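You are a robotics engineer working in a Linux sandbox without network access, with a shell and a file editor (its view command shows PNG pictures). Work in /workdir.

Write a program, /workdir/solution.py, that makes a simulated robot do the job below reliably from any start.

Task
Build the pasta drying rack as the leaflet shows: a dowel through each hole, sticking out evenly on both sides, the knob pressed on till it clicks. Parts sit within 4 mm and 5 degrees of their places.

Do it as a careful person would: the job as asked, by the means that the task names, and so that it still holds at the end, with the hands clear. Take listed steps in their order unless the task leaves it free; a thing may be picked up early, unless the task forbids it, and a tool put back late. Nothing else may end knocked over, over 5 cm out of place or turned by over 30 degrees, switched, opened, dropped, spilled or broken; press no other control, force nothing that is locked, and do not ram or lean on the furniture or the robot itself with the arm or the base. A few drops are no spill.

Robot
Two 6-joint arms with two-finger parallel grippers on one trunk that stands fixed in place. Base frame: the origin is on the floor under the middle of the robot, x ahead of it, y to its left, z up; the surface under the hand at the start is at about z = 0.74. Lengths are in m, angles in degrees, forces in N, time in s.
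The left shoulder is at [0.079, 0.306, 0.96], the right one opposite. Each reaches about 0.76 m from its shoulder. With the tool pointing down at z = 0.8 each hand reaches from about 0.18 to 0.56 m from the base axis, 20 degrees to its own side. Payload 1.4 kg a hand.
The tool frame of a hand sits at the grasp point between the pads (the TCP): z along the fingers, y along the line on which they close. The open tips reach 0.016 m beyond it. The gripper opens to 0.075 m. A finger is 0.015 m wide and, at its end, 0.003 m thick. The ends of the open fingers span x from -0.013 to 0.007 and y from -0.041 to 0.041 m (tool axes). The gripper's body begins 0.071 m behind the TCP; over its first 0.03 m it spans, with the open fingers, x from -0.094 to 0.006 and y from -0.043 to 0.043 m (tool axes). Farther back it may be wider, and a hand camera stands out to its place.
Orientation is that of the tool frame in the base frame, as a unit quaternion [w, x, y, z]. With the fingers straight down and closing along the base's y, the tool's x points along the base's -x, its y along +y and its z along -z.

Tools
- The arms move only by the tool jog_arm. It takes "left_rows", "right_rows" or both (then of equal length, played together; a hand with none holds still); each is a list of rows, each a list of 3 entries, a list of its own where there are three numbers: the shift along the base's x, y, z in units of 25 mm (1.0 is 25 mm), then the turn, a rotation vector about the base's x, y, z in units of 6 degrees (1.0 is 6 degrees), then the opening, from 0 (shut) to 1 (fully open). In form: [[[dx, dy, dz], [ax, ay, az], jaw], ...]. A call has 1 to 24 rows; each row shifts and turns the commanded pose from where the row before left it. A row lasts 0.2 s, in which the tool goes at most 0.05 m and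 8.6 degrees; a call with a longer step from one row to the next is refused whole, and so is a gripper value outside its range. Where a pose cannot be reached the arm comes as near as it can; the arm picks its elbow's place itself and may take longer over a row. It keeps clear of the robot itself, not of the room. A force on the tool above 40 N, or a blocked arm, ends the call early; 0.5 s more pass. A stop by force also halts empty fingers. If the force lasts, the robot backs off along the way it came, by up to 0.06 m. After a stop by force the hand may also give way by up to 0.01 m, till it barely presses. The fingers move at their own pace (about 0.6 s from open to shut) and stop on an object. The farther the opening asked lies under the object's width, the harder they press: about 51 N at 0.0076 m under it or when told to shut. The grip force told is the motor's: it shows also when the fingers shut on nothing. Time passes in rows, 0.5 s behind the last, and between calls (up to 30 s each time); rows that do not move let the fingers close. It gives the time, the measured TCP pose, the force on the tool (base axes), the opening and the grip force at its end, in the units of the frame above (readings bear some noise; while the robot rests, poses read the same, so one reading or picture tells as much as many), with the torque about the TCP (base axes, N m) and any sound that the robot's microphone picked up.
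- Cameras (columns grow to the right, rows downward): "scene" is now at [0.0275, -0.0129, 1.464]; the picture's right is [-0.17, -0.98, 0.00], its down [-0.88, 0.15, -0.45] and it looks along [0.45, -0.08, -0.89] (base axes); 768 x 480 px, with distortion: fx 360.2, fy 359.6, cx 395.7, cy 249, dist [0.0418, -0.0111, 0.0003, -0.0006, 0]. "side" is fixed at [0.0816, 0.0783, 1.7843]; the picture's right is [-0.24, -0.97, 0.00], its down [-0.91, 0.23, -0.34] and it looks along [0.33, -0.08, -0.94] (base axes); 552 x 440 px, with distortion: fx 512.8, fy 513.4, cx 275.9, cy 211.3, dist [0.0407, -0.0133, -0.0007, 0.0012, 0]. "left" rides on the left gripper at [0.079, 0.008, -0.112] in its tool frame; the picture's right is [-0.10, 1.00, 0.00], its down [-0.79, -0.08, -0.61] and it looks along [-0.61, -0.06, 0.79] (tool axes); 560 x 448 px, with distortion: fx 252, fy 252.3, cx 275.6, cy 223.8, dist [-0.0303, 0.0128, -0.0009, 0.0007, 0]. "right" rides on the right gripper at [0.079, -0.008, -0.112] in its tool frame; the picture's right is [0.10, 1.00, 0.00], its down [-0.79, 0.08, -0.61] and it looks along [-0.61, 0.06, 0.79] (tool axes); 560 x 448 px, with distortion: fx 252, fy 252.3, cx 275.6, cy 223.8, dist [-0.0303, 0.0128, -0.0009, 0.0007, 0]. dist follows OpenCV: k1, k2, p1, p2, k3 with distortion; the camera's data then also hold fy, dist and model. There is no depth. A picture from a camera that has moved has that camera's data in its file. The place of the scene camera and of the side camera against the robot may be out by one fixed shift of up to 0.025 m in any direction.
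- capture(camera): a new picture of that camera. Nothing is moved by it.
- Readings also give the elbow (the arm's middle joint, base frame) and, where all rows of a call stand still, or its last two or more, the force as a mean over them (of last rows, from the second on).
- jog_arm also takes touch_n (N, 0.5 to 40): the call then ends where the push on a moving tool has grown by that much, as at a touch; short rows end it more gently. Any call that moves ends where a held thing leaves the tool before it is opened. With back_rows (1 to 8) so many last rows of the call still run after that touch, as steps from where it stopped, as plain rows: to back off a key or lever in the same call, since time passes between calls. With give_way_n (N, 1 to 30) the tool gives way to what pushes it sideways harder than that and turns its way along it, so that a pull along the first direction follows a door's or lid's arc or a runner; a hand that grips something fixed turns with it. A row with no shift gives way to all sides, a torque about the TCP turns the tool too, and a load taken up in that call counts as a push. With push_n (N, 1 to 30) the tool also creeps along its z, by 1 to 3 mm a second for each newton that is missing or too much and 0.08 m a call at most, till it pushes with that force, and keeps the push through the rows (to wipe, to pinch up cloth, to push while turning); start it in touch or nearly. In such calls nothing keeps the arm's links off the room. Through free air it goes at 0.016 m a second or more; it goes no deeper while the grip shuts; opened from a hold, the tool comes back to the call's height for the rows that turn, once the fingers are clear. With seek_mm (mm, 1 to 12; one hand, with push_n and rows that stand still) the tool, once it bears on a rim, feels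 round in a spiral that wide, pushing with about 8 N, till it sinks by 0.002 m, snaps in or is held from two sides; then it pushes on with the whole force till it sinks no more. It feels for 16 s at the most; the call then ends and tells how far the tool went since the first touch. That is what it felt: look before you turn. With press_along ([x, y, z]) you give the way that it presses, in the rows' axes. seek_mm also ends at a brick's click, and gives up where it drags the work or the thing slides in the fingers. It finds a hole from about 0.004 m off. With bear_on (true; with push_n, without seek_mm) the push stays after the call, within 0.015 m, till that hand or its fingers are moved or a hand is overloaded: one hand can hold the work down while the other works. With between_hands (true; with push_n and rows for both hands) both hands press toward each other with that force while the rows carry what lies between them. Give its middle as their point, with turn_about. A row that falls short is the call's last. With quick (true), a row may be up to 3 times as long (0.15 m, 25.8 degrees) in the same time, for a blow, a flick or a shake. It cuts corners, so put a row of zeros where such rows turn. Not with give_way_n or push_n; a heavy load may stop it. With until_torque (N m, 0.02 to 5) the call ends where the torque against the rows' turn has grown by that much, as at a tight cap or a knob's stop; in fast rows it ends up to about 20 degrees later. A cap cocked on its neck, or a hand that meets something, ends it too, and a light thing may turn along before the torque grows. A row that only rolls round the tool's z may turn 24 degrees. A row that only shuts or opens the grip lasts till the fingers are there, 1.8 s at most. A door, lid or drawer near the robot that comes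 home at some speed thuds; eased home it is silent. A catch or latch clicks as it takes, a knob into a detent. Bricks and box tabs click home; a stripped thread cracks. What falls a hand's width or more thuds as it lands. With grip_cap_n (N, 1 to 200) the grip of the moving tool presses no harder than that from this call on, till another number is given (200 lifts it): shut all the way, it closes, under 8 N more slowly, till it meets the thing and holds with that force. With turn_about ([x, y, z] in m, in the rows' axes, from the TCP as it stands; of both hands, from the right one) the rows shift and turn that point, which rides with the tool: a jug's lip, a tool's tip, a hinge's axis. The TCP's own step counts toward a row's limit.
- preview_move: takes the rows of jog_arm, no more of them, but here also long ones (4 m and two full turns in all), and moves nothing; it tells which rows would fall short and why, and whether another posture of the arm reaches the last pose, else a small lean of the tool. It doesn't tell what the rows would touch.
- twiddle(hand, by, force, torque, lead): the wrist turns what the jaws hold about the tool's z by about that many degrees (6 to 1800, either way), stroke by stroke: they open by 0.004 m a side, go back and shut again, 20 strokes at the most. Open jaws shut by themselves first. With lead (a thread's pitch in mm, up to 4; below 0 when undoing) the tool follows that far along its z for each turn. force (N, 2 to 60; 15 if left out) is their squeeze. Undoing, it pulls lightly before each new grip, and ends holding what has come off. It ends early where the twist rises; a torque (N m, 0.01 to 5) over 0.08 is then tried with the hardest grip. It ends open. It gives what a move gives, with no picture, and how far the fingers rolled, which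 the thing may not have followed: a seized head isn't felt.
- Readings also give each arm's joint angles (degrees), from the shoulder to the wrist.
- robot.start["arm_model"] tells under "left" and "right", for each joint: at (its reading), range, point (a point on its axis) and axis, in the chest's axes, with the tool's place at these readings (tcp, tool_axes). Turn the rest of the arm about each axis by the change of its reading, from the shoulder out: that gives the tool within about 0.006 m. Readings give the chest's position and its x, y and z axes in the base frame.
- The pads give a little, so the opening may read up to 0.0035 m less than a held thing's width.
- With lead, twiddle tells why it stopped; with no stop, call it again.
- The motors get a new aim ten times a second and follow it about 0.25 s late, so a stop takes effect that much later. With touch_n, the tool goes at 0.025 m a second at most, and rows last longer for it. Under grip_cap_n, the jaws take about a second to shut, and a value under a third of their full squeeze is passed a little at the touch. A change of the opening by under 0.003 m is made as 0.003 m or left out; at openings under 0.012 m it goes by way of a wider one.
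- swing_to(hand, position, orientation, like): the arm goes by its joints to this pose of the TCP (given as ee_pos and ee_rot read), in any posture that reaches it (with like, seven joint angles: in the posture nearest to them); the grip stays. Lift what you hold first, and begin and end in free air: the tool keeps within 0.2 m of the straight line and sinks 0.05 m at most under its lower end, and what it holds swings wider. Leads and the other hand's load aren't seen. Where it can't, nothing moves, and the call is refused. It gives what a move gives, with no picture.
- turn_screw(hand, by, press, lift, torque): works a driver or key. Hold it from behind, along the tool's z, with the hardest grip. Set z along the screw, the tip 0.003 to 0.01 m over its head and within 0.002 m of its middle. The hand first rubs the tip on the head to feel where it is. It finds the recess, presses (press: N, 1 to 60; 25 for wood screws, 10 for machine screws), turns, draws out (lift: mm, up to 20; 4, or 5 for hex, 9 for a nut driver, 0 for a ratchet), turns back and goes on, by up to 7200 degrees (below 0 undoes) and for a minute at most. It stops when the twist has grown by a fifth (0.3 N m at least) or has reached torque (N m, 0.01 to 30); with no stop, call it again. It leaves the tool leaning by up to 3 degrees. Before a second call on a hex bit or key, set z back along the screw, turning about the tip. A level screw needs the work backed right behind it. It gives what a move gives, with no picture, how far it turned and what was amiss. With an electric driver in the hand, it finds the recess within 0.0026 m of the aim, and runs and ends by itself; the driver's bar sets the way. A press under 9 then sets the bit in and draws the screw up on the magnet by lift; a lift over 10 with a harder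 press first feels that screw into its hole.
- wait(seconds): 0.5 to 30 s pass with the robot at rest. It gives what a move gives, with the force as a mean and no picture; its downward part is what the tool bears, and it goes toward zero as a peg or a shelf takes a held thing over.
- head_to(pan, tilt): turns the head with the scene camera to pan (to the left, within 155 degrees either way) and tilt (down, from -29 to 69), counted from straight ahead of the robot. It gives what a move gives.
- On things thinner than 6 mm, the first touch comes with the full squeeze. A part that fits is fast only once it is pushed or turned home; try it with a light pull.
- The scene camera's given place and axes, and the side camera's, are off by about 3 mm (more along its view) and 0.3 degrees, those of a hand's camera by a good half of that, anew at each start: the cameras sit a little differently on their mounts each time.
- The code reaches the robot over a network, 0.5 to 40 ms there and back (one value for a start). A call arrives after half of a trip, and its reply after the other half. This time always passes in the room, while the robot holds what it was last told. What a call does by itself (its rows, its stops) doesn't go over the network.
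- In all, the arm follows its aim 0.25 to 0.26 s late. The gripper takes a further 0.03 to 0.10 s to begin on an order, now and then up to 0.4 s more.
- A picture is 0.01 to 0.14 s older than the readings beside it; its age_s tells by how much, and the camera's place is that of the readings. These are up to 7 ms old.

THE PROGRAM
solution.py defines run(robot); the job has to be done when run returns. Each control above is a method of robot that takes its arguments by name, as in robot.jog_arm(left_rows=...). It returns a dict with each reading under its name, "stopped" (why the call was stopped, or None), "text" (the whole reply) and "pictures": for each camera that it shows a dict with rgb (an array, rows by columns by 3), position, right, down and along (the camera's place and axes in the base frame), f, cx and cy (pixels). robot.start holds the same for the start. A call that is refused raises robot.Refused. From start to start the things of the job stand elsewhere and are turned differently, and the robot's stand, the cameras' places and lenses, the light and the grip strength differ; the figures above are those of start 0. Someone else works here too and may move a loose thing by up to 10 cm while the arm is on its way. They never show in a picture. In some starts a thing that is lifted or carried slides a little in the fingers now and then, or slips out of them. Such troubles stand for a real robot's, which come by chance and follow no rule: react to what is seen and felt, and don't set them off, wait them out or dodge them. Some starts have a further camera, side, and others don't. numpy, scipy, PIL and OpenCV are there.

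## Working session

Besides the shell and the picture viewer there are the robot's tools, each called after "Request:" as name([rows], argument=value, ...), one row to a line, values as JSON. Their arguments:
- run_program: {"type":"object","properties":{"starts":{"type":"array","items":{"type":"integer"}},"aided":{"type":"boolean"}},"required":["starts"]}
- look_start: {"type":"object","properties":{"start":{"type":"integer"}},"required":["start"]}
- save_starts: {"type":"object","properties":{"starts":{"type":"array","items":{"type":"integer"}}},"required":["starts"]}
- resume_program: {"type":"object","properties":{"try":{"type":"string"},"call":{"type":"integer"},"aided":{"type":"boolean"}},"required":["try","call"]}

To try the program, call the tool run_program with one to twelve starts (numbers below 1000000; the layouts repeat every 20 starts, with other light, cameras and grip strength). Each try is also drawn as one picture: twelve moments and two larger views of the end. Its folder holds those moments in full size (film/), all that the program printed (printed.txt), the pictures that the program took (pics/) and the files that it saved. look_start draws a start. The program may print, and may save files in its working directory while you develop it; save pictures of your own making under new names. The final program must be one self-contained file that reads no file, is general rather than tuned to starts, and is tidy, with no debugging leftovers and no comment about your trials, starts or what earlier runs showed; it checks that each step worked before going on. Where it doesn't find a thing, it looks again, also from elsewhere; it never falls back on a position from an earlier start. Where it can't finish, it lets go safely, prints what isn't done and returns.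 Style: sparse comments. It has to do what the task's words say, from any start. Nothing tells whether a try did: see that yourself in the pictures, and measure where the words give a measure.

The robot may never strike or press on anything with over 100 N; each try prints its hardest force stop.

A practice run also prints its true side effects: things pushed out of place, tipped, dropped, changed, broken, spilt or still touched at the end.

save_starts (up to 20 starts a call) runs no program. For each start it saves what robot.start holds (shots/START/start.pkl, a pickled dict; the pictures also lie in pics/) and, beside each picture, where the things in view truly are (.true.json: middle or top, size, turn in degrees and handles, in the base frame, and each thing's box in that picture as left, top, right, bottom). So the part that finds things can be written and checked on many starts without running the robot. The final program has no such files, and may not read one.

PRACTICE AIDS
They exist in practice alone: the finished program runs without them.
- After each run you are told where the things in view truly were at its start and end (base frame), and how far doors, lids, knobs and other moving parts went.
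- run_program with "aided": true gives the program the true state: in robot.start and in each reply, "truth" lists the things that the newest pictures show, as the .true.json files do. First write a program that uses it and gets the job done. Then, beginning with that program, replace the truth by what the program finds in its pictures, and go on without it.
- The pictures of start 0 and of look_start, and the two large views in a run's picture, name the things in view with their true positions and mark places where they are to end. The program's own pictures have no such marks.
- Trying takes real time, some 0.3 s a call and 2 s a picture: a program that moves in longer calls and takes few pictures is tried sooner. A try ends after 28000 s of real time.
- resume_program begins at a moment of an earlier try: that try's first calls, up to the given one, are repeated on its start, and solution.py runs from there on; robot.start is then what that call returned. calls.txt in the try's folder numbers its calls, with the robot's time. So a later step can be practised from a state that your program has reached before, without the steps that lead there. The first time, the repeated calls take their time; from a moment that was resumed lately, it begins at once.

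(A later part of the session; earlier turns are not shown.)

```bash
cd /workdir; ls; cat dev/mk.sh; wc -l src/*.py; diff -r src dev/src_059 && echo same
```

```text
__pycache__
dev
pics
runs
shots
solution.py
src
start0
v
#!/bin/bash
# mk.sh            -> final;  mk.sh 'G.stop=5; ...' -> with dev hook
cd /workdir; cat src/[a-f]_*.py > solution.py
if [ $# -gt 0 ]; then cat dev/hook.py >> solution.py; for l in "$@"; do if [ -f "dev/$l.py" ]; then cat dev/$l.py >> solution.py; else echo "$l" >> solution.py; fi; done; fi
python -m py_compile solution.py
  131 src/a_kin.py
  514 src/b_vision.py
   96 src/c_find.py
  339 src/d_arm.py
  243 src/e_rig.py
  641 src/f_job.py
 1964 total
same
```

```bash
cd /workdir; cat src/a_kin.py src/b_vision.py
```

```text
"""Builds the pasta drying rack: one hand carries each part while the other hand's camera guides it in."""
from collections import namedtuple
from contextlib import contextmanager, suppress

import cv2
import numpy as np
from scipy.spatial.transform import Rotation

X, Y, Z = np.eye(3)
DOWN = np.diag([-1.0, 1.0, -1.0])
rad, deg, norm, inv = np.radians, np.degrees, np.linalg.norm, np.linalg.inv


# ---------------------------------------------------------------- poses and kinematics

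def unit(v):
    return v / (norm(v, axis=-1, keepdims=True) + 1e-12)


def skew(v):
    return np.array([[0, -v[2], v[1]], [v[2], 0, -v[0]], [-v[1], v[0], 0]])


def rot(w):
    w = np.array(w, float)
    return Rotation.from_rotvec(w.reshape(-1, 3)).as_matrix().reshape(w.shape + (3,))


def rotvec(R):
    return Rotation.from_matrix(R.reshape(-1, 3, 3)).as_rotvec().reshape(R.shape[:-1])


def turn(axis, degrees):
    return rot(np.multiply.outer(rad(degrees), axis))


def flip(R):
    return R.swapaxes(-1, -2)


def pose(R=None, p=(0, 0, 0)):
    R, p = np.eye(3) if R is None else R, np.asarray(p, float)
    T = np.zeros(np.broadcast_shapes(R.shape[:-2], p.shape[:-1]) + (4, 4))
    T[..., :3, :3], T[..., :3, 3], T[..., 3, 3] = R, p, 1
    return T


def shift(p):
    return pose(None, p)


def spin(axis, degrees):
    return pose(turn(axis, degrees))


def apply(T, P):
    P = np.asarray(P, float)
    if P.ndim == 1:
        return T[..., :3, :3] @ P + T[..., :3, 3]
    return P @ flip(T[..., :3, :3]) + T[..., None, :3, 3]


def frame(x, y, z, p):
    u, _, vt = np.linalg.svd(np.c_[x, y, z])
    return pose(u @ vt, p)


def nudge(T, d):
    """T shifted by d[:3] and turned about its own origin by d[3:], both in the parent's axes."""
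    return pose(rot(d[..., 3:]) @ T[..., :3, :3], T[..., :3, 3] + d[..., :3])


def gap(A, B):
    """The nudge that takes B to A."""
    return np.concatenate([A[..., :3, 3] - B[..., :3, 3], rotvec(A[..., :3, :3] @ flip(B[..., :3, :3]))], -1)


def wrap(a):
    return (a + np.pi) % (2 * np.pi) - np.pi


class Chain:
    """Kinematics of one arm; its joints are numbered 0 to 5."""

    def __init__(self, model, chest):
        j = [0, 1, 3, 4, 5, 6]
        self.q0, self.limits = rad(model['at'])[j], rad(model['range'])[j]
        self.points = np.array(model['point'])[j] + chest
        self.axes = unit(np.array(model['axis'])[j])
        self.tool = frame(*model['tool_axes'], np.array(model['tcp']) + chest)
        self.base, self.sign = self.points[0], np.sign(self.axes[0, 2])
        T, P, _ = self.forward(rad([0, 0, 90, 0, 90, 0]))
        self.shoulder = P[1] - self.base
        self.upper, self.fore = norm((P[2] - P[1])[::2]), norm((P[3] - P[2])[::2])
        self.crook = np.arctan2(*(P[3] - P[2])[::-2])
        self.link = P[4, 0] - P[3, 0]
        self.wrist = apply(inv(T), P[3] + self.link * X)

    def forward(self, q):
        """The tool's pose, and a point on each joint's axis with its direction."""
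        T, P, A = shift(np.zeros(q.shape[:-1] + (3,))), [], []
        for j, (p, a) in enumerate(zip(self.points, self.axes)):
            P.append(apply(T, p))
            A.append(T[..., :3, :3] @ a)
            d, K = (q[..., j] - self.q0[j])[..., None, None], skew(a)
            R = np.eye(3) + np.sin(d) * K + (1 - np.cos(d)) * (K @ K)
            T = T @ pose(R, p - R @ p)
        return T @ self.tool, np.stack(P, -2), np.stack(A, -2)

    def jacobian(self, q):
        T, P, A = self.forward(q)
        return flip(np.concatenate([np.cross(A, T[..., None, :3, 3] - P), A], -1))

    def inverse(self, T):
        x, y, z = np.moveaxis(apply(T, self.wrist) - self.base, -1, 0)
        yaw = np.arctan2(y, x)
        R = turn(Z, -deg(yaw)) @ T[..., :3, :3]
        pitch, lean = np.arctan2(-R[..., 2, 2], R[..., 0, 2]), np.arcsin(np.clip(R[..., 1, 2], -1, 1))
        rest = flip(turn(Y, deg(pitch)) @ turn(Z, deg(lean))) @ R
        r = np.hypot(x, y) - self.link * np.cos(pitch) - self.shoulder[0]
        h = z + self.link * np.sin(pitch) - self.shoulder[2]
        bend = np.arccos(np.clip((r * r + h * h - self.upper ** 2 - self.fore ** 2) / (2 * self.upper * self.fore), -1, 1))
        q1 = np.arctan2(r, h) - np.arctan2(self.fore * np.sin(bend), self.upper + self.fore * np.cos(bend))
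        q2 = bend + self.crook
        return np.stack([self.sign * yaw, q1, q2, wrap(pitch - q1 - q2 + np.pi / 2), np.pi / 2 - self.sign * lean,
                         self.sign * np.arctan2(rest[..., 1, 0], -rest[..., 2, 0])], -1)

    def margin(self, q):
        """Degrees to the nearest joint limit, straight elbow or folded wrist."""
        m = np.minimum(q - self.limits[:, 0], self.limits[:, 1] - q).min(-1)
        return deg(np.minimum(m, np.minimum(q[..., 2] - self.crook - rad(20), rad(75) - abs(q[..., 4] - np.pi / 2))))


# ---------------------------------------------------------------- parts and their edges

TABLE = 0.74
FOOT_HALF, FOOT_HEIGHT, MORTISE_HALF = (0.085, 0.065), 0.03, (0.0145, 0.0095)
POST_HALF, TENON, TENON_HALF, POST_TOP, PIN = 0.014, 0.022, 0.009, 0.272, 0.010
HOLES, HOLE_RADIUS = 0.084 + 0.024 * np.arange(8), 0.0054
DOWEL_HALF, DOWEL_RADIUS, KNOB_RADIUS = 0.14, 0.005, 0.016
KNOB_PROFILE = np.array([[8.9, 13.2, 14.9, 15.7, 14.6, 10.2, 4], [-16, -7, -3, 2, 8, 14, 17]]) / 1000  # radii, heights
WOOD, PALE, RED, DARK, LIGHT = range(5)


def edge_rows(P, T, N1, N2, colour, depth, weight):
    """One row per sample: point, tangent, the normals of both faces, colour, breadth of the faces, weight."""
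    n = len(P)
    return np.hstack([np.broadcast_to(v, (n, 3)) for v in (P, T, N1, N2)] + [np.tile([colour, depth, weight], (n, 1))])


def line(a, b, N1, N2, colour, depth, step, weight=1.0):
    a, b = np.asarray(a, float), np.asarray(b, float)
    n = max(3, int(norm(b - a) / step))
    s = np.linspace(0.002, norm(b - a) - 0.002, n)[:, None]
    return edge_rows(a + unit(b - a) * s, unit(b - a), N1, N2, colour, depth, weight)


def ring(centre, normal, radius, colour, depth, inward=False, n=16):
    u = unit(np.cross(normal, X if abs(normal[0]) < 0.8 else Y))
    a = np.arange(n)[:, None] * 2 * np.pi / n
    out = np.cos(a) * u + np.sin(a) * np.cross(normal, u)
    return edge_rows(centre + radius * out, np.cross(normal, out), normal, -out if inward else out, colour, depth, 1.0)


def box_edges(lo, hi, step):
    rows, size = [], hi - lo
    for k in range(3):
        i, j = (k + 1) % 3, (k + 2) % 3
        for si in (-1, 1):
            for sj in (-1, 1):
                a = np.where(si * np.eye(3)[i] + sj * np.eye(3)[j] > 0, hi, lo)
                rows.append(line(a, a + size[k] * np.eye(3)[k], si * np.eye(3)[i], sj * np.eye(3)[j],
                                 WOOD, min(size[i], size[j]), step if size[k] > 0.05 else 0.004))
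    return np.vstack(rows)


class Shape:
    """Fixed edges, boxes (lo, hi), rods (a, b, radius) and knobs (centre, radius); long parts have a spine."""

    def __init__(self, rims=(), cuts=(), boxes=(), rods=(), balls=(), spine=None):
        self.rims, self.cuts, self.boxes, self.rods, self.balls, self.spine = rims, cuts, boxes, rods, balls, spine
        self.swell = 1.0 if rods else 0.5 if balls else 0.2
        self.solids = ([(lo, hi, 0.0) for lo, hi in boxes] + list(rods) + [(c, c, r) for c, r in balls])
        beads = []
        for lo, hi, r in self.solids:
            r, inset = r or 0.7 * min(hi - lo), 0 if r else min(hi - lo) / 2
            grid = [np.linspace(a + inset, b - inset, int((b - a - 2 * inset) / 0.024 + 1.9)) for a, b in zip(lo, hi)]
            beads += [[*p, r] for p in np.stack(np.meshgrid(*grid), -1).reshape(-1, 3)]
        self.beads = np.array(beads)

    def edges(self, eye, focal):
        """The samples that face the eye; columns 6 to 8 then point away from the material."""
        out = []
        for rows, cut in [(r, False) for r in self.rims] + [(r, True) for r in self.cuts]:
            v = eye - rows[:, :3]
            c1, c2 = (unit(v) * rows[:, 6:9]).sum(1), (unit(v) * rows[:, 9:12]).sum(1)
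            rows, scale = rows.copy(), rows[:, 13] * focal / norm(v, axis=1)
            if cut:
                seen = c1 * scale > 2.0
                rows[:, 6:9] = rows[:, 9:12]
            else:
                front, back = np.maximum(c1, c2) * scale, np.minimum(c1, c2) * scale
                seen = (front > 2.0) & ((back < 0.3) | (back > 3.0) & (rows[:, 12] == WOOD))
                rows[:, 14] *= np.where(back > 3.0, 0.6, np.where(np.minimum(abs(c1), abs(c2)) * scale < 3.5, 0.5, 1))
                rows[:, 6:9] += rows[:, 9:12]
            out.append(rows[seen])
        for a, b, radius in self.rods:
            side = unit(np.cross(b - a, eye - a))
            off = np.cross(unit(b - a), np.cross(eye - a, unit(b - a)))
            k = min(radius / norm(off), 0.9)
            for s in (-1, 1):
                n = s * side * np.sqrt(1 - k * k) + k * unit(off)
                out.append(line(a + radius * n, b + radius * n, n, n, PALE, 2 * radius, 0.005))
        for centre, radius in self.balls:
            k = radius / norm(eye - centre)
            rows = ring(centre, unit(eye - centre), radius, RED, radius, n=56)
            n = rows[:, 9:12] * np.sqrt(1 - k * k) + k * rows[:, 6:9]
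            r, z = KNOB_PROFILE[:, np.argmax(np.c_[norm(n[:, :2], axis=1), n[:, 2]] @ KNOB_PROFILE, 1)]
            rows[:, :3], rows[:, 6:9] = np.c_[unit(n[:, :2]) * r[:, None], z], n
            out.append(rows[(z > -radius) & (n[:, 2] < 0.85)])  # the top shines white
        return np.vstack(out)

    def hides(self, eye, P, margin):
        d, hidden = P - eye, np.zeros(len(P), bool)
        for lo, hi in self.boxes:
            t = (np.array([lo - margin, hi + margin])[:, None] - eye) / np.where(abs(d) < 1e-9, 1e-9, d)
            enter, leave = t.min(0).max(1), t.max(0).min(1)
            hidden |= (enter < leave) & (enter < 1) & (leave > 0)
        for a, b, radius in list(self.rods) + [(c, c + 1e-6 * X, r) for c, r in self.balls]:
            e, w = b - a, eye - a
            dd, de = (d * d).sum(1), d @ e
            s = np.clip((dd * (w @ e) - de * (d @ w)) / (dd * (e @ e) - de * de + 1e-18), 0, 1)
            t = np.clip((s * de - d @ w) / dd, 0, 1)
            hidden |= norm(w + t[:, None] * d - s[:, None] * e, axis=1) < radius + margin
        return hidden


def hole_axis(k):
    return Y if k % 2 == 0 else X


def make_shapes():
    lo, hi = np.array([-FOOT_HALF[0], -FOOT_HALF[1], 0]), np.array([*FOOT_HALF, FOOT_HEIGHT])
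    rim = box_edges(lo, hi, 0.008)
    rim[rim[:, 2] < 0.001, 14] = 0.4
    a, b, top = MORTISE_HALF[0] * X, MORTISE_HALF[1] * Y, FOOT_HEIGHT * Z
    cuts = [line(top + s * u - v, top + s * u + v, Z, -s * unit(u), WOOD, 0.018, 0.0025)
            for u, v in ((a, b), (b, a)) for s in (-1, 1)]
    foot = Shape([rim], [np.vstack(cuts)], [(lo, hi)])
    body = np.array([-POST_HALF, -POST_HALF, TENON]), np.array([POST_HALF, POST_HALF, POST_TOP])
    tenon = np.array([-TENON_HALF, -POST_HALF, 0]), np.array([TENON_HALF, POST_HALF, TENON])
    rim, low = box_edges(*body, 0.005), box_edges(*tenon, 0.004)
    rim = rim[(rim[:, 2] > TENON + 0.001) | (abs(rim[:, 0]) > POST_HALF - 0.001)]
    cuts = [ring(z * Z + s * POST_HALF * hole_axis(k), s * hole_axis(k), HOLE_RADIUS, WOOD, 0.009, True)
            for k, z in enumerate(HOLES) for s in (-1, 1)]
    post = Shape([rim, low[low[:, 2] < TENON - 0.001]], [np.vstack(cuts)], [body, tenon],
                 spine=(Z, 0, POST_TOP, POST_HALF, WOOD))
    ends = [ring(s * DOWEL_HALF * X, s * X, DOWEL_RADIUS - 0.0003, PALE, 0.03) for s in (-1, 1)]
    dowel = Shape(ends, rods=[(-DOWEL_HALF * X, DOWEL_HALF * X, DOWEL_RADIUS)],
                  spine=(X, -DOWEL_HALF, DOWEL_HALF, DOWEL_RADIUS, PALE))
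    base = ring(-KNOB_RADIUS * Z, -Z, KNOB_PROFILE[0, 0], RED, 0.02, n=28)
    return foot, post, dowel, Shape([base], balls=[(0.0015 * Z, KNOB_RADIUS - 0.0005)])


FOOT, POST, DOWEL, KNOB = make_shapes()


# ---------------------------------------------------------------- fitting poses to pictures

def spread(mm, degrees, R=None):
    """Covariance of a nudge from its deviations along the columns of R."""
    C = np.diag(np.r_[np.ones(3) * mm / 1000, np.ones(3) * rad(degrees)] ** 2 + 1e-12)
    B = np.kron(np.eye(2), np.eye(3) if R is None else R)
    return B @ C @ B.T


def ramp(v, lo, hi):
    return np.clip((v - lo) / (hi - lo), 0, 1)


def camera_pose(pic):
    return frame(pic['right'], pic['down'], pic['along'], pic['position'])


def sight(eye, P, beads):
    """By how much the lines from the eye to the points miss the spheres."""
    eye = eye[..., None, :]
    d, c = P - eye, beads[..., :3] - eye
    along, length = d @ flip(c), (d * d).sum(-1)[..., None]
    t = np.clip(along / length, 0, 1)
    miss = np.sqrt(np.maximum((c * c).sum(-1)[..., None, :] - 2 * t * along + t * t * length, 0))
    return (miss - beads[..., None, :, 3]).min(-1)


class Body:
    """A pose in its parent's frame."""

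    def __init__(self, T, parent=None, shape=None):
        self.T, self.parent, self.shape, self.basis = T, parent, shape, np.eye(6)

    @property
    def world(self):
        return self.T if self.parent is None else self.parent.world @ self.T

    @property
    def place(self):
        return self.world[:3, 3]

    def rides_on(self, other):
        return self.parent is not None and (self.parent is other or self.parent.rides_on(other))

    def step(self, d):
        self.T = nudge(self.T, d)


class Flange(Body):
    """The end of an arm; what is unknown about it are the offsets of the joints' readings."""

    def __init__(self, chain):
        super().__init__(np.eye(4))
        self.chain, self.q, self.offsets = chain, chain.q0, np.zeros(6)

    def step(self, d):
        self.offsets = self.offsets + d
        self.T, self.basis = self.chain.forward(self.q + self.offsets)[0], self.chain.jacobian(self.q + self.offsets)


class View:
    """A picture, its colour classes and the body that stands for its camera."""

    def __init__(self, pic, eye, beads, gain=1.0):
        self.eye, self.beads = eye, beads
        self.f, self.c = np.array([pic['f'], pic.get('fy', pic['f'])]), np.array([pic['cx'], pic['cy']])
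        self.dist = np.array(pic.get('dist', np.zeros(5)), float)
        self.rgb = cv2.GaussianBlur((np.asarray(pic['rgb'])[..., :3] * gain).astype(np.float32), (0, 0), 0.7)
        self.size = np.array(self.rgb.shape[1::-1])
        log = np.log(self.rgb + 4)
        a, b = log[..., 0] - log[..., 1], log[..., 1] - log[..., 2]
        warm, top = a - 0.45 * b, self.rgb.max(2)
        red = ramp(a - 1.2 * b, 0.22, 0.38)
        wood = ramp(warm, 0.07, 0.14) * (1 - ramp(a - 1.2 * b, 0.3, 0.45))
        pale = ramp(b, 0.12, 0.2) * (1 - ramp(warm, 0.07, 0.14)) * ramp(top, 45, 70) * ramp(a, -0.04, -0.01)
        dark = (1 - ramp(top, 95, 120)) * (1 - ramp(a + b, 0.22, 0.32))
        light = ramp(top, 90, 120) * (1 - ramp(abs(a - 0.02) + abs(b - 0.07), 0.11, 0.19))
        self.log, self.kinds = log, np.dstack([wood, pale, red, dark, light]).astype(np.float32)
< truncated lines 346-367 >
...d)
        margin = 0.0008 + 1.2 * norm(other.place - eye) / self.f[0]
        return other.shape.hides(apply(back, eye), apply(back, P + 3 * behind * (P - eye)), margin)

    def within(self, uv, border=0):
        return ((uv >= border) & (uv <= self.size - 1 - border)).all(-1)

    @staticmethod
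    def sample(image, uv, mode=cv2.INTER_LINEAR):
        return cv2.remap(image, uv.astype(np.float32), None, mode, borderMode=cv2.BORDER_REPLICATE)


class Outline:
    """The edge samples of one body that a view should show."""

    def __init__(self, view, body, others, border=4):
        self.view, self.body = view, body
        eye, T = view.eye.world[:3, 3], body.world
        rows = body.shape.edges(apply(inv(T), eye), view.f[0])
        P = apply(T, rows[:, :3])
        keep = view.within(view.project(P), border) & ((P - eye) @ view.eye.world[:3, 2] > 0.03) & (P[:, 2] > TABLE - 0.02)
        rows, P = rows[keep], P[keep]
        keep = view.sees(P) & ~body.shape.hides(apply(inv(T), eye), rows[:, :3], -0.0012)
        for other in others:
            if other is not body:
                keep &= ~view.blocked(P, other, other.shape is body.shape)
        rows, P = rows[keep], P[keep]
        self.points, self.colour, self.weight = rows[:, :3], rows[:, 12].astype(int), rows[:, 14]
        self.uv = view.project(P)
        along = unit(view.project(P + 1e-4 * rows[:, 3:6] @ T[:3, :3].T) - self.uv)
        out = view.project(P + 1e-4 * rows[:, 6:9] @ T[:3, :3].T) - self.uv
        n = along[:, ::-1] * [1, -1]
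        self.normal = n * np.where((n * out).sum(1) < 0, -1, 1)[:, None]
        self.depth = rows[:, 13] * view.f[0] / norm(P - eye, axis=1)

    def derive(self):
        """Pixels of the samples, and their derivatives by a nudge of the body."""
        T = self.body.world
        P = apply(T, self.points)
        uv = self.view.project(P)
        D = np.stack([self.view.project(P + 1e-5 * e) - uv for e in (X, Y, Z)], -1) / 1e-5
        return uv, np.concatenate([D, np.cross((P - T[:3, 3])[:, None], D)], 2)

    def measure(self, reach):
        """Seek each sample's edge along its normal, as far as its reach."""
        view, rows, self.reach = self.view, np.arange(len(self.uv)), reach
        s = np.arange(-np.ceil(reach.max()) - 3, np.ceil(reach.max()) + 3.01, 0.5)
        at = self.uv[:, None] + self.normal[:, None] * s[:, None]
        rgb, kinds = view.sample(view.rgb, at, cv2.INTER_CUBIC), view.sample(view.kinds, at)
        light = 255 * (np.maximum(rgb, 0) / 255) ** 1.5
        slope = norm(light[:, 5:-3] - light[:, 3:-5], axis=2)
        step = norm(np.log(np.maximum(rgb[:, 6:-2], 0) + 12) - np.log(np.maximum(rgb[:, 2:-6], 0) + 12), axis=2)
        own = kinds[rows, :, self.colour]
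        inside = np.maximum(own[:, :-8], own[:, 1:-7])
        plain = 1 - 0.5 * (self.colour == PALE)[:, None] * own[:, 8:] * (step < 0.45)
        s = s[4:-4]
        peak = np.zeros(slope.shape, bool)
        peak[:, 1:-1] = (slope[:, 1:-1] >= slope[:, :-2]) & (slope[:, 1:-1] > slope[:, 2:])
        peak &= abs(s) <= reach[:, None] + 0.5
        k = np.argmax(peak * np.sqrt(np.minimum(step, 0.6)) * inside * plain * np.exp(-0.5 * (s / reach[:, None]) ** 2), 1)
        k = np.clip(k, 1, len(s) - 2)
        a, b, c = (slope[rows, k + d] for d in (-1, 0, 1))
        offset = s[k] + 0.25 * np.clip((a - c) / (a - 2 * b + c - 1e-9), -2, 2)
        self.seen = self.uv + self.normal * offset[:, None]
        self.good = peak[rows, k] & (inside[rows, k] > 0.4) & (step[rows, k] > 0.07)
        self.trust = self.weight * self.good * ramp(step[rows, k], 0.03, 0.2) * plain[rows, k]
        self.polarity = np.clip((rgb[rows, k + 8] - rgb[rows, k]).mean(1) / 100, -1, 1)
        self.covered = kinds[:, len(s) // 2, DARK] > 0.5
        self.covered &= ~self.good

    def equations(self):
        """Normal equations for a nudge of the body. Blur and shading shift and widen an outline as a whole."""
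        uv, J = self.derive()
        A = np.c_[np.einsum('ij,ijk->ik', self.normal, J), self.polarity, self.normal, np.ones(len(uv))]
        miss = ((self.seen - uv) * self.normal).sum(1)
        w = (self.trust / 0.45) ** 2 / (1 + (miss / (0.3 * self.reach)) ** 2) ** 1.5
        H, g = A.T @ (A * w[:, None]), A.T @ (w * miss)
        K = inv(H[6:, 6:] + np.diag(np.array([0.2, 0.12, 0.12, self.body.shape.swell]) ** -2))
        self.hit = self.good & (abs(miss - A[:, 6:] @ K @ g[6:]) < 0.9)
        return H[:6, :6] - H[:6, 6:] @ K @ H[6:, :6], g[:6] - H[:6, 6:] @ K @ g[6:]


class Belief:
    """One Gaussian over the errors of all bodies, arms and cameras: an iterated Kalman filter on picture edges."""

    def __init__(self):
        self.slots, self.C = {}, np.zeros((0, 0))

    def forget(self, body, cov):
        if body not in self.slots:
            self.slots[body] = slice(len(self.C), len(self.C) + 6)
            self.C = np.pad(self.C, (0, 6))
        self.fade(body, 0.0, cov)
        return body

    def fade(self, body, keep, cov):
        s = self.slots[body]
        self.C[s] *= keep
        self.C[:, s] *= keep
        self.C[s, s] += cov

    def loosen(self, body, cov):
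        self.fade(body, 1.0, cov)

    def jacobian(self, body, at):
        J = np.zeros((6, len(self.C)))
        while body is not None:
            if body in self.slots:
                B = np.kron(np.eye(2), body.parent.world[:3, :3] if body.parent else np.eye(3))
                B[:3, 3:] = -skew(at - body.place) @ B[3:, 3:]
                J[:, self.slots[body]] = B @ body.basis
            body = body.parent
        return J

    def between(self, body, other):
        return self.jacobian(body, body.place) - self.jacobian(other, body.place)

    def doubt(self, body, other, at):
        J = (self.jacobian(body, at) - self.jacobian(other, at))[:3]
        return np.sqrt(np.linalg.eigvalsh(J @ self.C @ J.T)[-1])

    def tie(self, body, eye):
        """The body's place was read off this camera's picture, so it shares the camera's error."""
        J, ray, F = self.jacobian(eye, body.place), body.place - eye.place, np.eye(len(self.C))
        F[self.slots[body]][:2] += J[:2] - np.outer(ray[:2] / ray[2], J[2])
        self.C = F @ self.C @ F.T

    def attach(self, body, parent):
        T, P = body.world, parent.world if parent else np.eye(4)
        F = np.eye(len(self.C))
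        F[self.slots[body]] = np.kron(np.eye(2), P[:3, :3].T) @ self.between(body, parent)
        self.C, body.parent, body.T = F @ self.C @ F.T, parent, inv(P) @ T

    def pin(self, rod, other, at, play):
        """Take in that the rod's axis runs through this point of the other body."""
        across = rod.world[:3, 1:3].T
        J = across @ (self.jacobian(rod, at) - self.jacobian(other, at))[:3]
        K = self.C @ J.T @ inv(J @ self.C @ J.T + play ** 2 * np.eye(2))
        self.step(K @ across @ (at - rod.place))
        self.C = self.C - K @ J @ self.C

    def step(self, d):
        for body, s in self.slots.items():
            body.step(d[s])

    def save(self):
        return self.C.copy(), [(b, dict(vars(b))) for b in self.slots]

    def restore(self, saved):
        self.C = saved[0].copy()
        for body, values in saved[1]:
            vars(body).update(values)

    @contextmanager
    def supposing(self):
        saved = self.save()
        try:
            yield
        finally:
            self.restore(saved)

    def root(self):
        size, V = np.linalg.eigh(self.C)
        return V * np.sqrt(np.maximum(size, 0))

    def search(self, view, bodies, others, L, rounds=6, count=700):
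        """Coarse alignment: draw errors from the prior and give the draw that fits the picture best."""
        rng = np.random.default_rng(0)
        outlines = [o for o in (Outline(view, b, others, -15) for b in bodies) if len(o.uv)]
        if not outlines:
            return np.zeros(len(L))
        pick = rng.permutation(sum(len(o.uv) for o in outlines))[:260]
        J = np.concatenate([o.derive()[1] @ (self.between(o.body, view.eye) @ L) for o in outlines])[pick]
        uv, normal, colour, depth, weight = (np.concatenate([getattr(o, k) for o in outlines])[pick]
                                             for k in ('uv', 'normal', 'colour', 'depth', 'weight'))
        _, size, V = np.linalg.svd(np.einsum('ij,ijk->ik', normal, J) / np.sqrt(len(uv)), full_matrices=False)
        V, size = V[size > 0.15], size[size > 0.15]
        if not len(size) or size[0] < 1.0:
            return np.zeros(len(L))
        J = (J @ V.T).astype(np.float32)
        seeds, width = np.zeros((1, len(size))), np.full(len(size), 1.3)
        for tolerance in np.geomspace(np.clip(size[0] * 0.7, 2.0, 8.0), 1.5, rounds):
            z = np.vstack([seeds, seeds[rng.integers(len(seeds), size=count)] + rng.normal(size=(count, len(size))) * width])
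            at = uv + (z.astype(np.float32) @ J.reshape(-1, len(size)).T).reshape(len(z), -1, 2)
            inner = at - normal * np.minimum(tolerance, depth / 2)[:, None]
            outer = at + normal * np.minimum(tolerance, np.maximum(depth / 2, 2.5))[:, None]
            kinds = view.sample(view.kinds, inner)
            contrast = norm(view.sample(view.log, inner) - view.sample(view.log, outer), axis=2)
            match = np.take_along_axis(kinds, colour[None, :, None], 2)[..., 0] * ramp(contrast, 0.05, 0.4)
            match *= 1 - 0.4 * (colour == PALE) * view.sample(view.kinds, outer)[..., PALE]
            match = np.where(view.within(at), np.maximum(match, 0.35 * kinds[..., DARK]), 0.35)
            score = match @ weight / weight.sum() - 0.004 * (z * z).sum(1)
            seeds = z[np.argsort(-score)[:12]]
            width = np.minimum(width, np.maximum(0.8 * tolerance / size, 0.05))
        return V.T @ seeds[0]

    def fit(self, views, bodies, others, reaches=(4, 3, 2, 1.5, 1.5)):
        """Take in what the views show of the bodies, which the others may hide; gives samples on edges and in sight."""
        L, others = self.root(), list(bodies) + [b for b in others if b not in bodies]
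        n, z, free = len(L), np.zeros(len(L)), np.eye(len(L))
        for view in views:
            d = free @ self.search(view, bodies, others, L @ free)
            self.step(L @ d)
            z += d
            H = np.linalg.inv(free @ free.T)
            for o in (Outline(view, b, others) for b in bodies):
                A = np.einsum('ij,ijk->ik', o.normal, o.derive()[1]) @ self.between(o.body, view.eye) @ L
                H += A.T @ A / (0.1 * len(A) + 1)
            free = np.linalg.cholesky(np.linalg.inv(H))
        doubt = free @ free.T
        for reach in reaches:
            outlines = [o for o in (Outline(v, b, others) for v in views for b in bodies) if len(o.uv) > 3]
            for o in outlines:
                A = np.einsum('ij,ijk->ik', o.normal, o.derive()[1]) @ self.between(o.body, o.view.eye) @ L
                o.measure(np.clip(3 * np.sqrt(((A @ doubt) * A).sum(1)), reach, 10))
            for _ in range(2):
                H, g = np.eye(n), -z
                for o in outlines:
                    info, pull = o.equations()
                    B = self.between(o.body, o.view.eye) @ L
                    H, g = H + B.T @ info @ B, g + B.T @ pull
                d = np.linalg.solve(H, g)
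                self.step(L @ d)
                z += d
            doubt = inv(H)
        self.C = L @ doubt @ L.T
        return {b: sum((o.weight @ np.c_[o.hit, ~o.covered] for o in outlines if o.body is b), np.zeros(2)) for b in bodies}


def overshoot(views, body, others):
    """How far a long body has slid along itself, which its long edges don't tell, by where its outline ends."""
    axis, start, end, radius, colour = body.shape.spine
    s, shifts = np.arange(start - 0.08, end + 0.08, 0.001), np.arange(-60, 61)[:, None] / 1000
    P, axis, gain = apply(body.world, np.outer(s, axis)), body.world[:3, :3] @ axis, -60 * abs(shifts[:, 0])
    for view in views:
        ray = P - view.eye.place
        side = unit(np.cross(ray, axis))
        half = radius * (1 if colour == PALE else abs(side @ body.world[:3, :2]).sum(1)[:, None])
        across = half * np.array([-1, -0.55, 0, 0.55, 1]) + norm(ray, axis=1)[:, None] / view.f[0] * [-2, 0, 0, 0, 2]
        uv = view.project(P[:, None] + side[:, None] * across[..., None])
        kinds, log = view.sample(view.kinds, uv), view.sample(view.log, uv)
        inner, outer = kinds[:, 1:4, colour], kinds[:, ::4, colour]
        rims = ramp(norm(log[:, ::4] - log[:, 1:4:2], axis=2), 0.08, 0.25) * (1 - 0.7 * outer)
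        evidence = (inner.min(1) * np.sqrt(abs(rims.prod(1))) + inner.max(1) - 1) * (1 - kinds[:, 1:4, DARK].max(1))
        weight = np.minimum(norm(np.gradient(uv[:, 2], axis=0), axis=1), 1.2)
        weight *= view.within(uv, 2).all(1) & (ray @ view.eye.world[:3, 2] > 0.03) & view.sees(P, 0.003)
        for other in others:
            if other is not body:
                weight *= ~view.blocked(P, other, other.shape is body.shape or colour == WOOD and other.shape is FOOT)
        cap = 0.7 * radius * abs(ray @ axis) / norm(np.cross(ray, axis), axis=1)
        change = 1.0 * ((s > start + shifts - cap) & (s < end + shifts + cap))
        change -= change[len(shifts) // 2]
        gain += change @ (evidence * weight) - 0.25 * abs(change) @ weight
    return shifts[gain.argmax(), 0] if gain.max() > 2 else 0.0


def creep(view, dowel, others):
    """A dowel's slide of a few millimetres, by where its own shading stops; blur cancels out between its two ends."""
    s, across, gain = np.arange(-52, 29)[:, None] / 2000, np.linspace(-0.7, 0.7, 5), 0
    for end in (-1, 1):
        tip, axis = apply(dowel.world, end * DOWEL_HALF * X), end * dowel.world[:3, 0]
        side = np.cross(tip - view.eye.place, axis)
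        slant = (tip - view.eye.place) @ axis / norm(side)
        along = s + DOWEL_RADIUS * slant * np.sqrt(1 - across ** 2)
        P = (tip + np.multiply.outer(along, axis) + np.outer(DOWEL_RADIUS * across, unit(side))).reshape(-1, 3)
        uv, free = view.project(P), view.sees(P, 0) & ((P - view.eye.place) @ view.eye.world[:3, 2] > 0.03)
        for other in others:
            if other is not dowel:
                free &= ~view.blocked(P, other, other.shape is DOWEL)
        uv, free = uv.reshape(-1, 5, 2), (free & view.within(uv, 2)).reshape(-1, 5)
        log, pale = view.sample(view.log, uv), (view.sample(view.kinds, uv)[..., PALE] * free)[:24].mean(0)
        weight = (free * ramp(pale, 0.6, 0.9))[24:]
        if weight.mean() < 0.4 or not -0.1 < slant < 1.5:
            return 0.0
        alike = 1 - 2 * ramp(norm(log[24:] - np.median(log[:24], 0), axis=2), 0.15, 0.45)
        total = np.cumsum((alike * weight).mean(1)) * norm(uv[-1, 2] - uv[-2, 2])
        gain = gain + total[::end] - total[28]
    found = s[24 + gain.argmax(), 0]
    return found if gain.max() > 0.8 and abs(found) > 0.002 else 0.0
```

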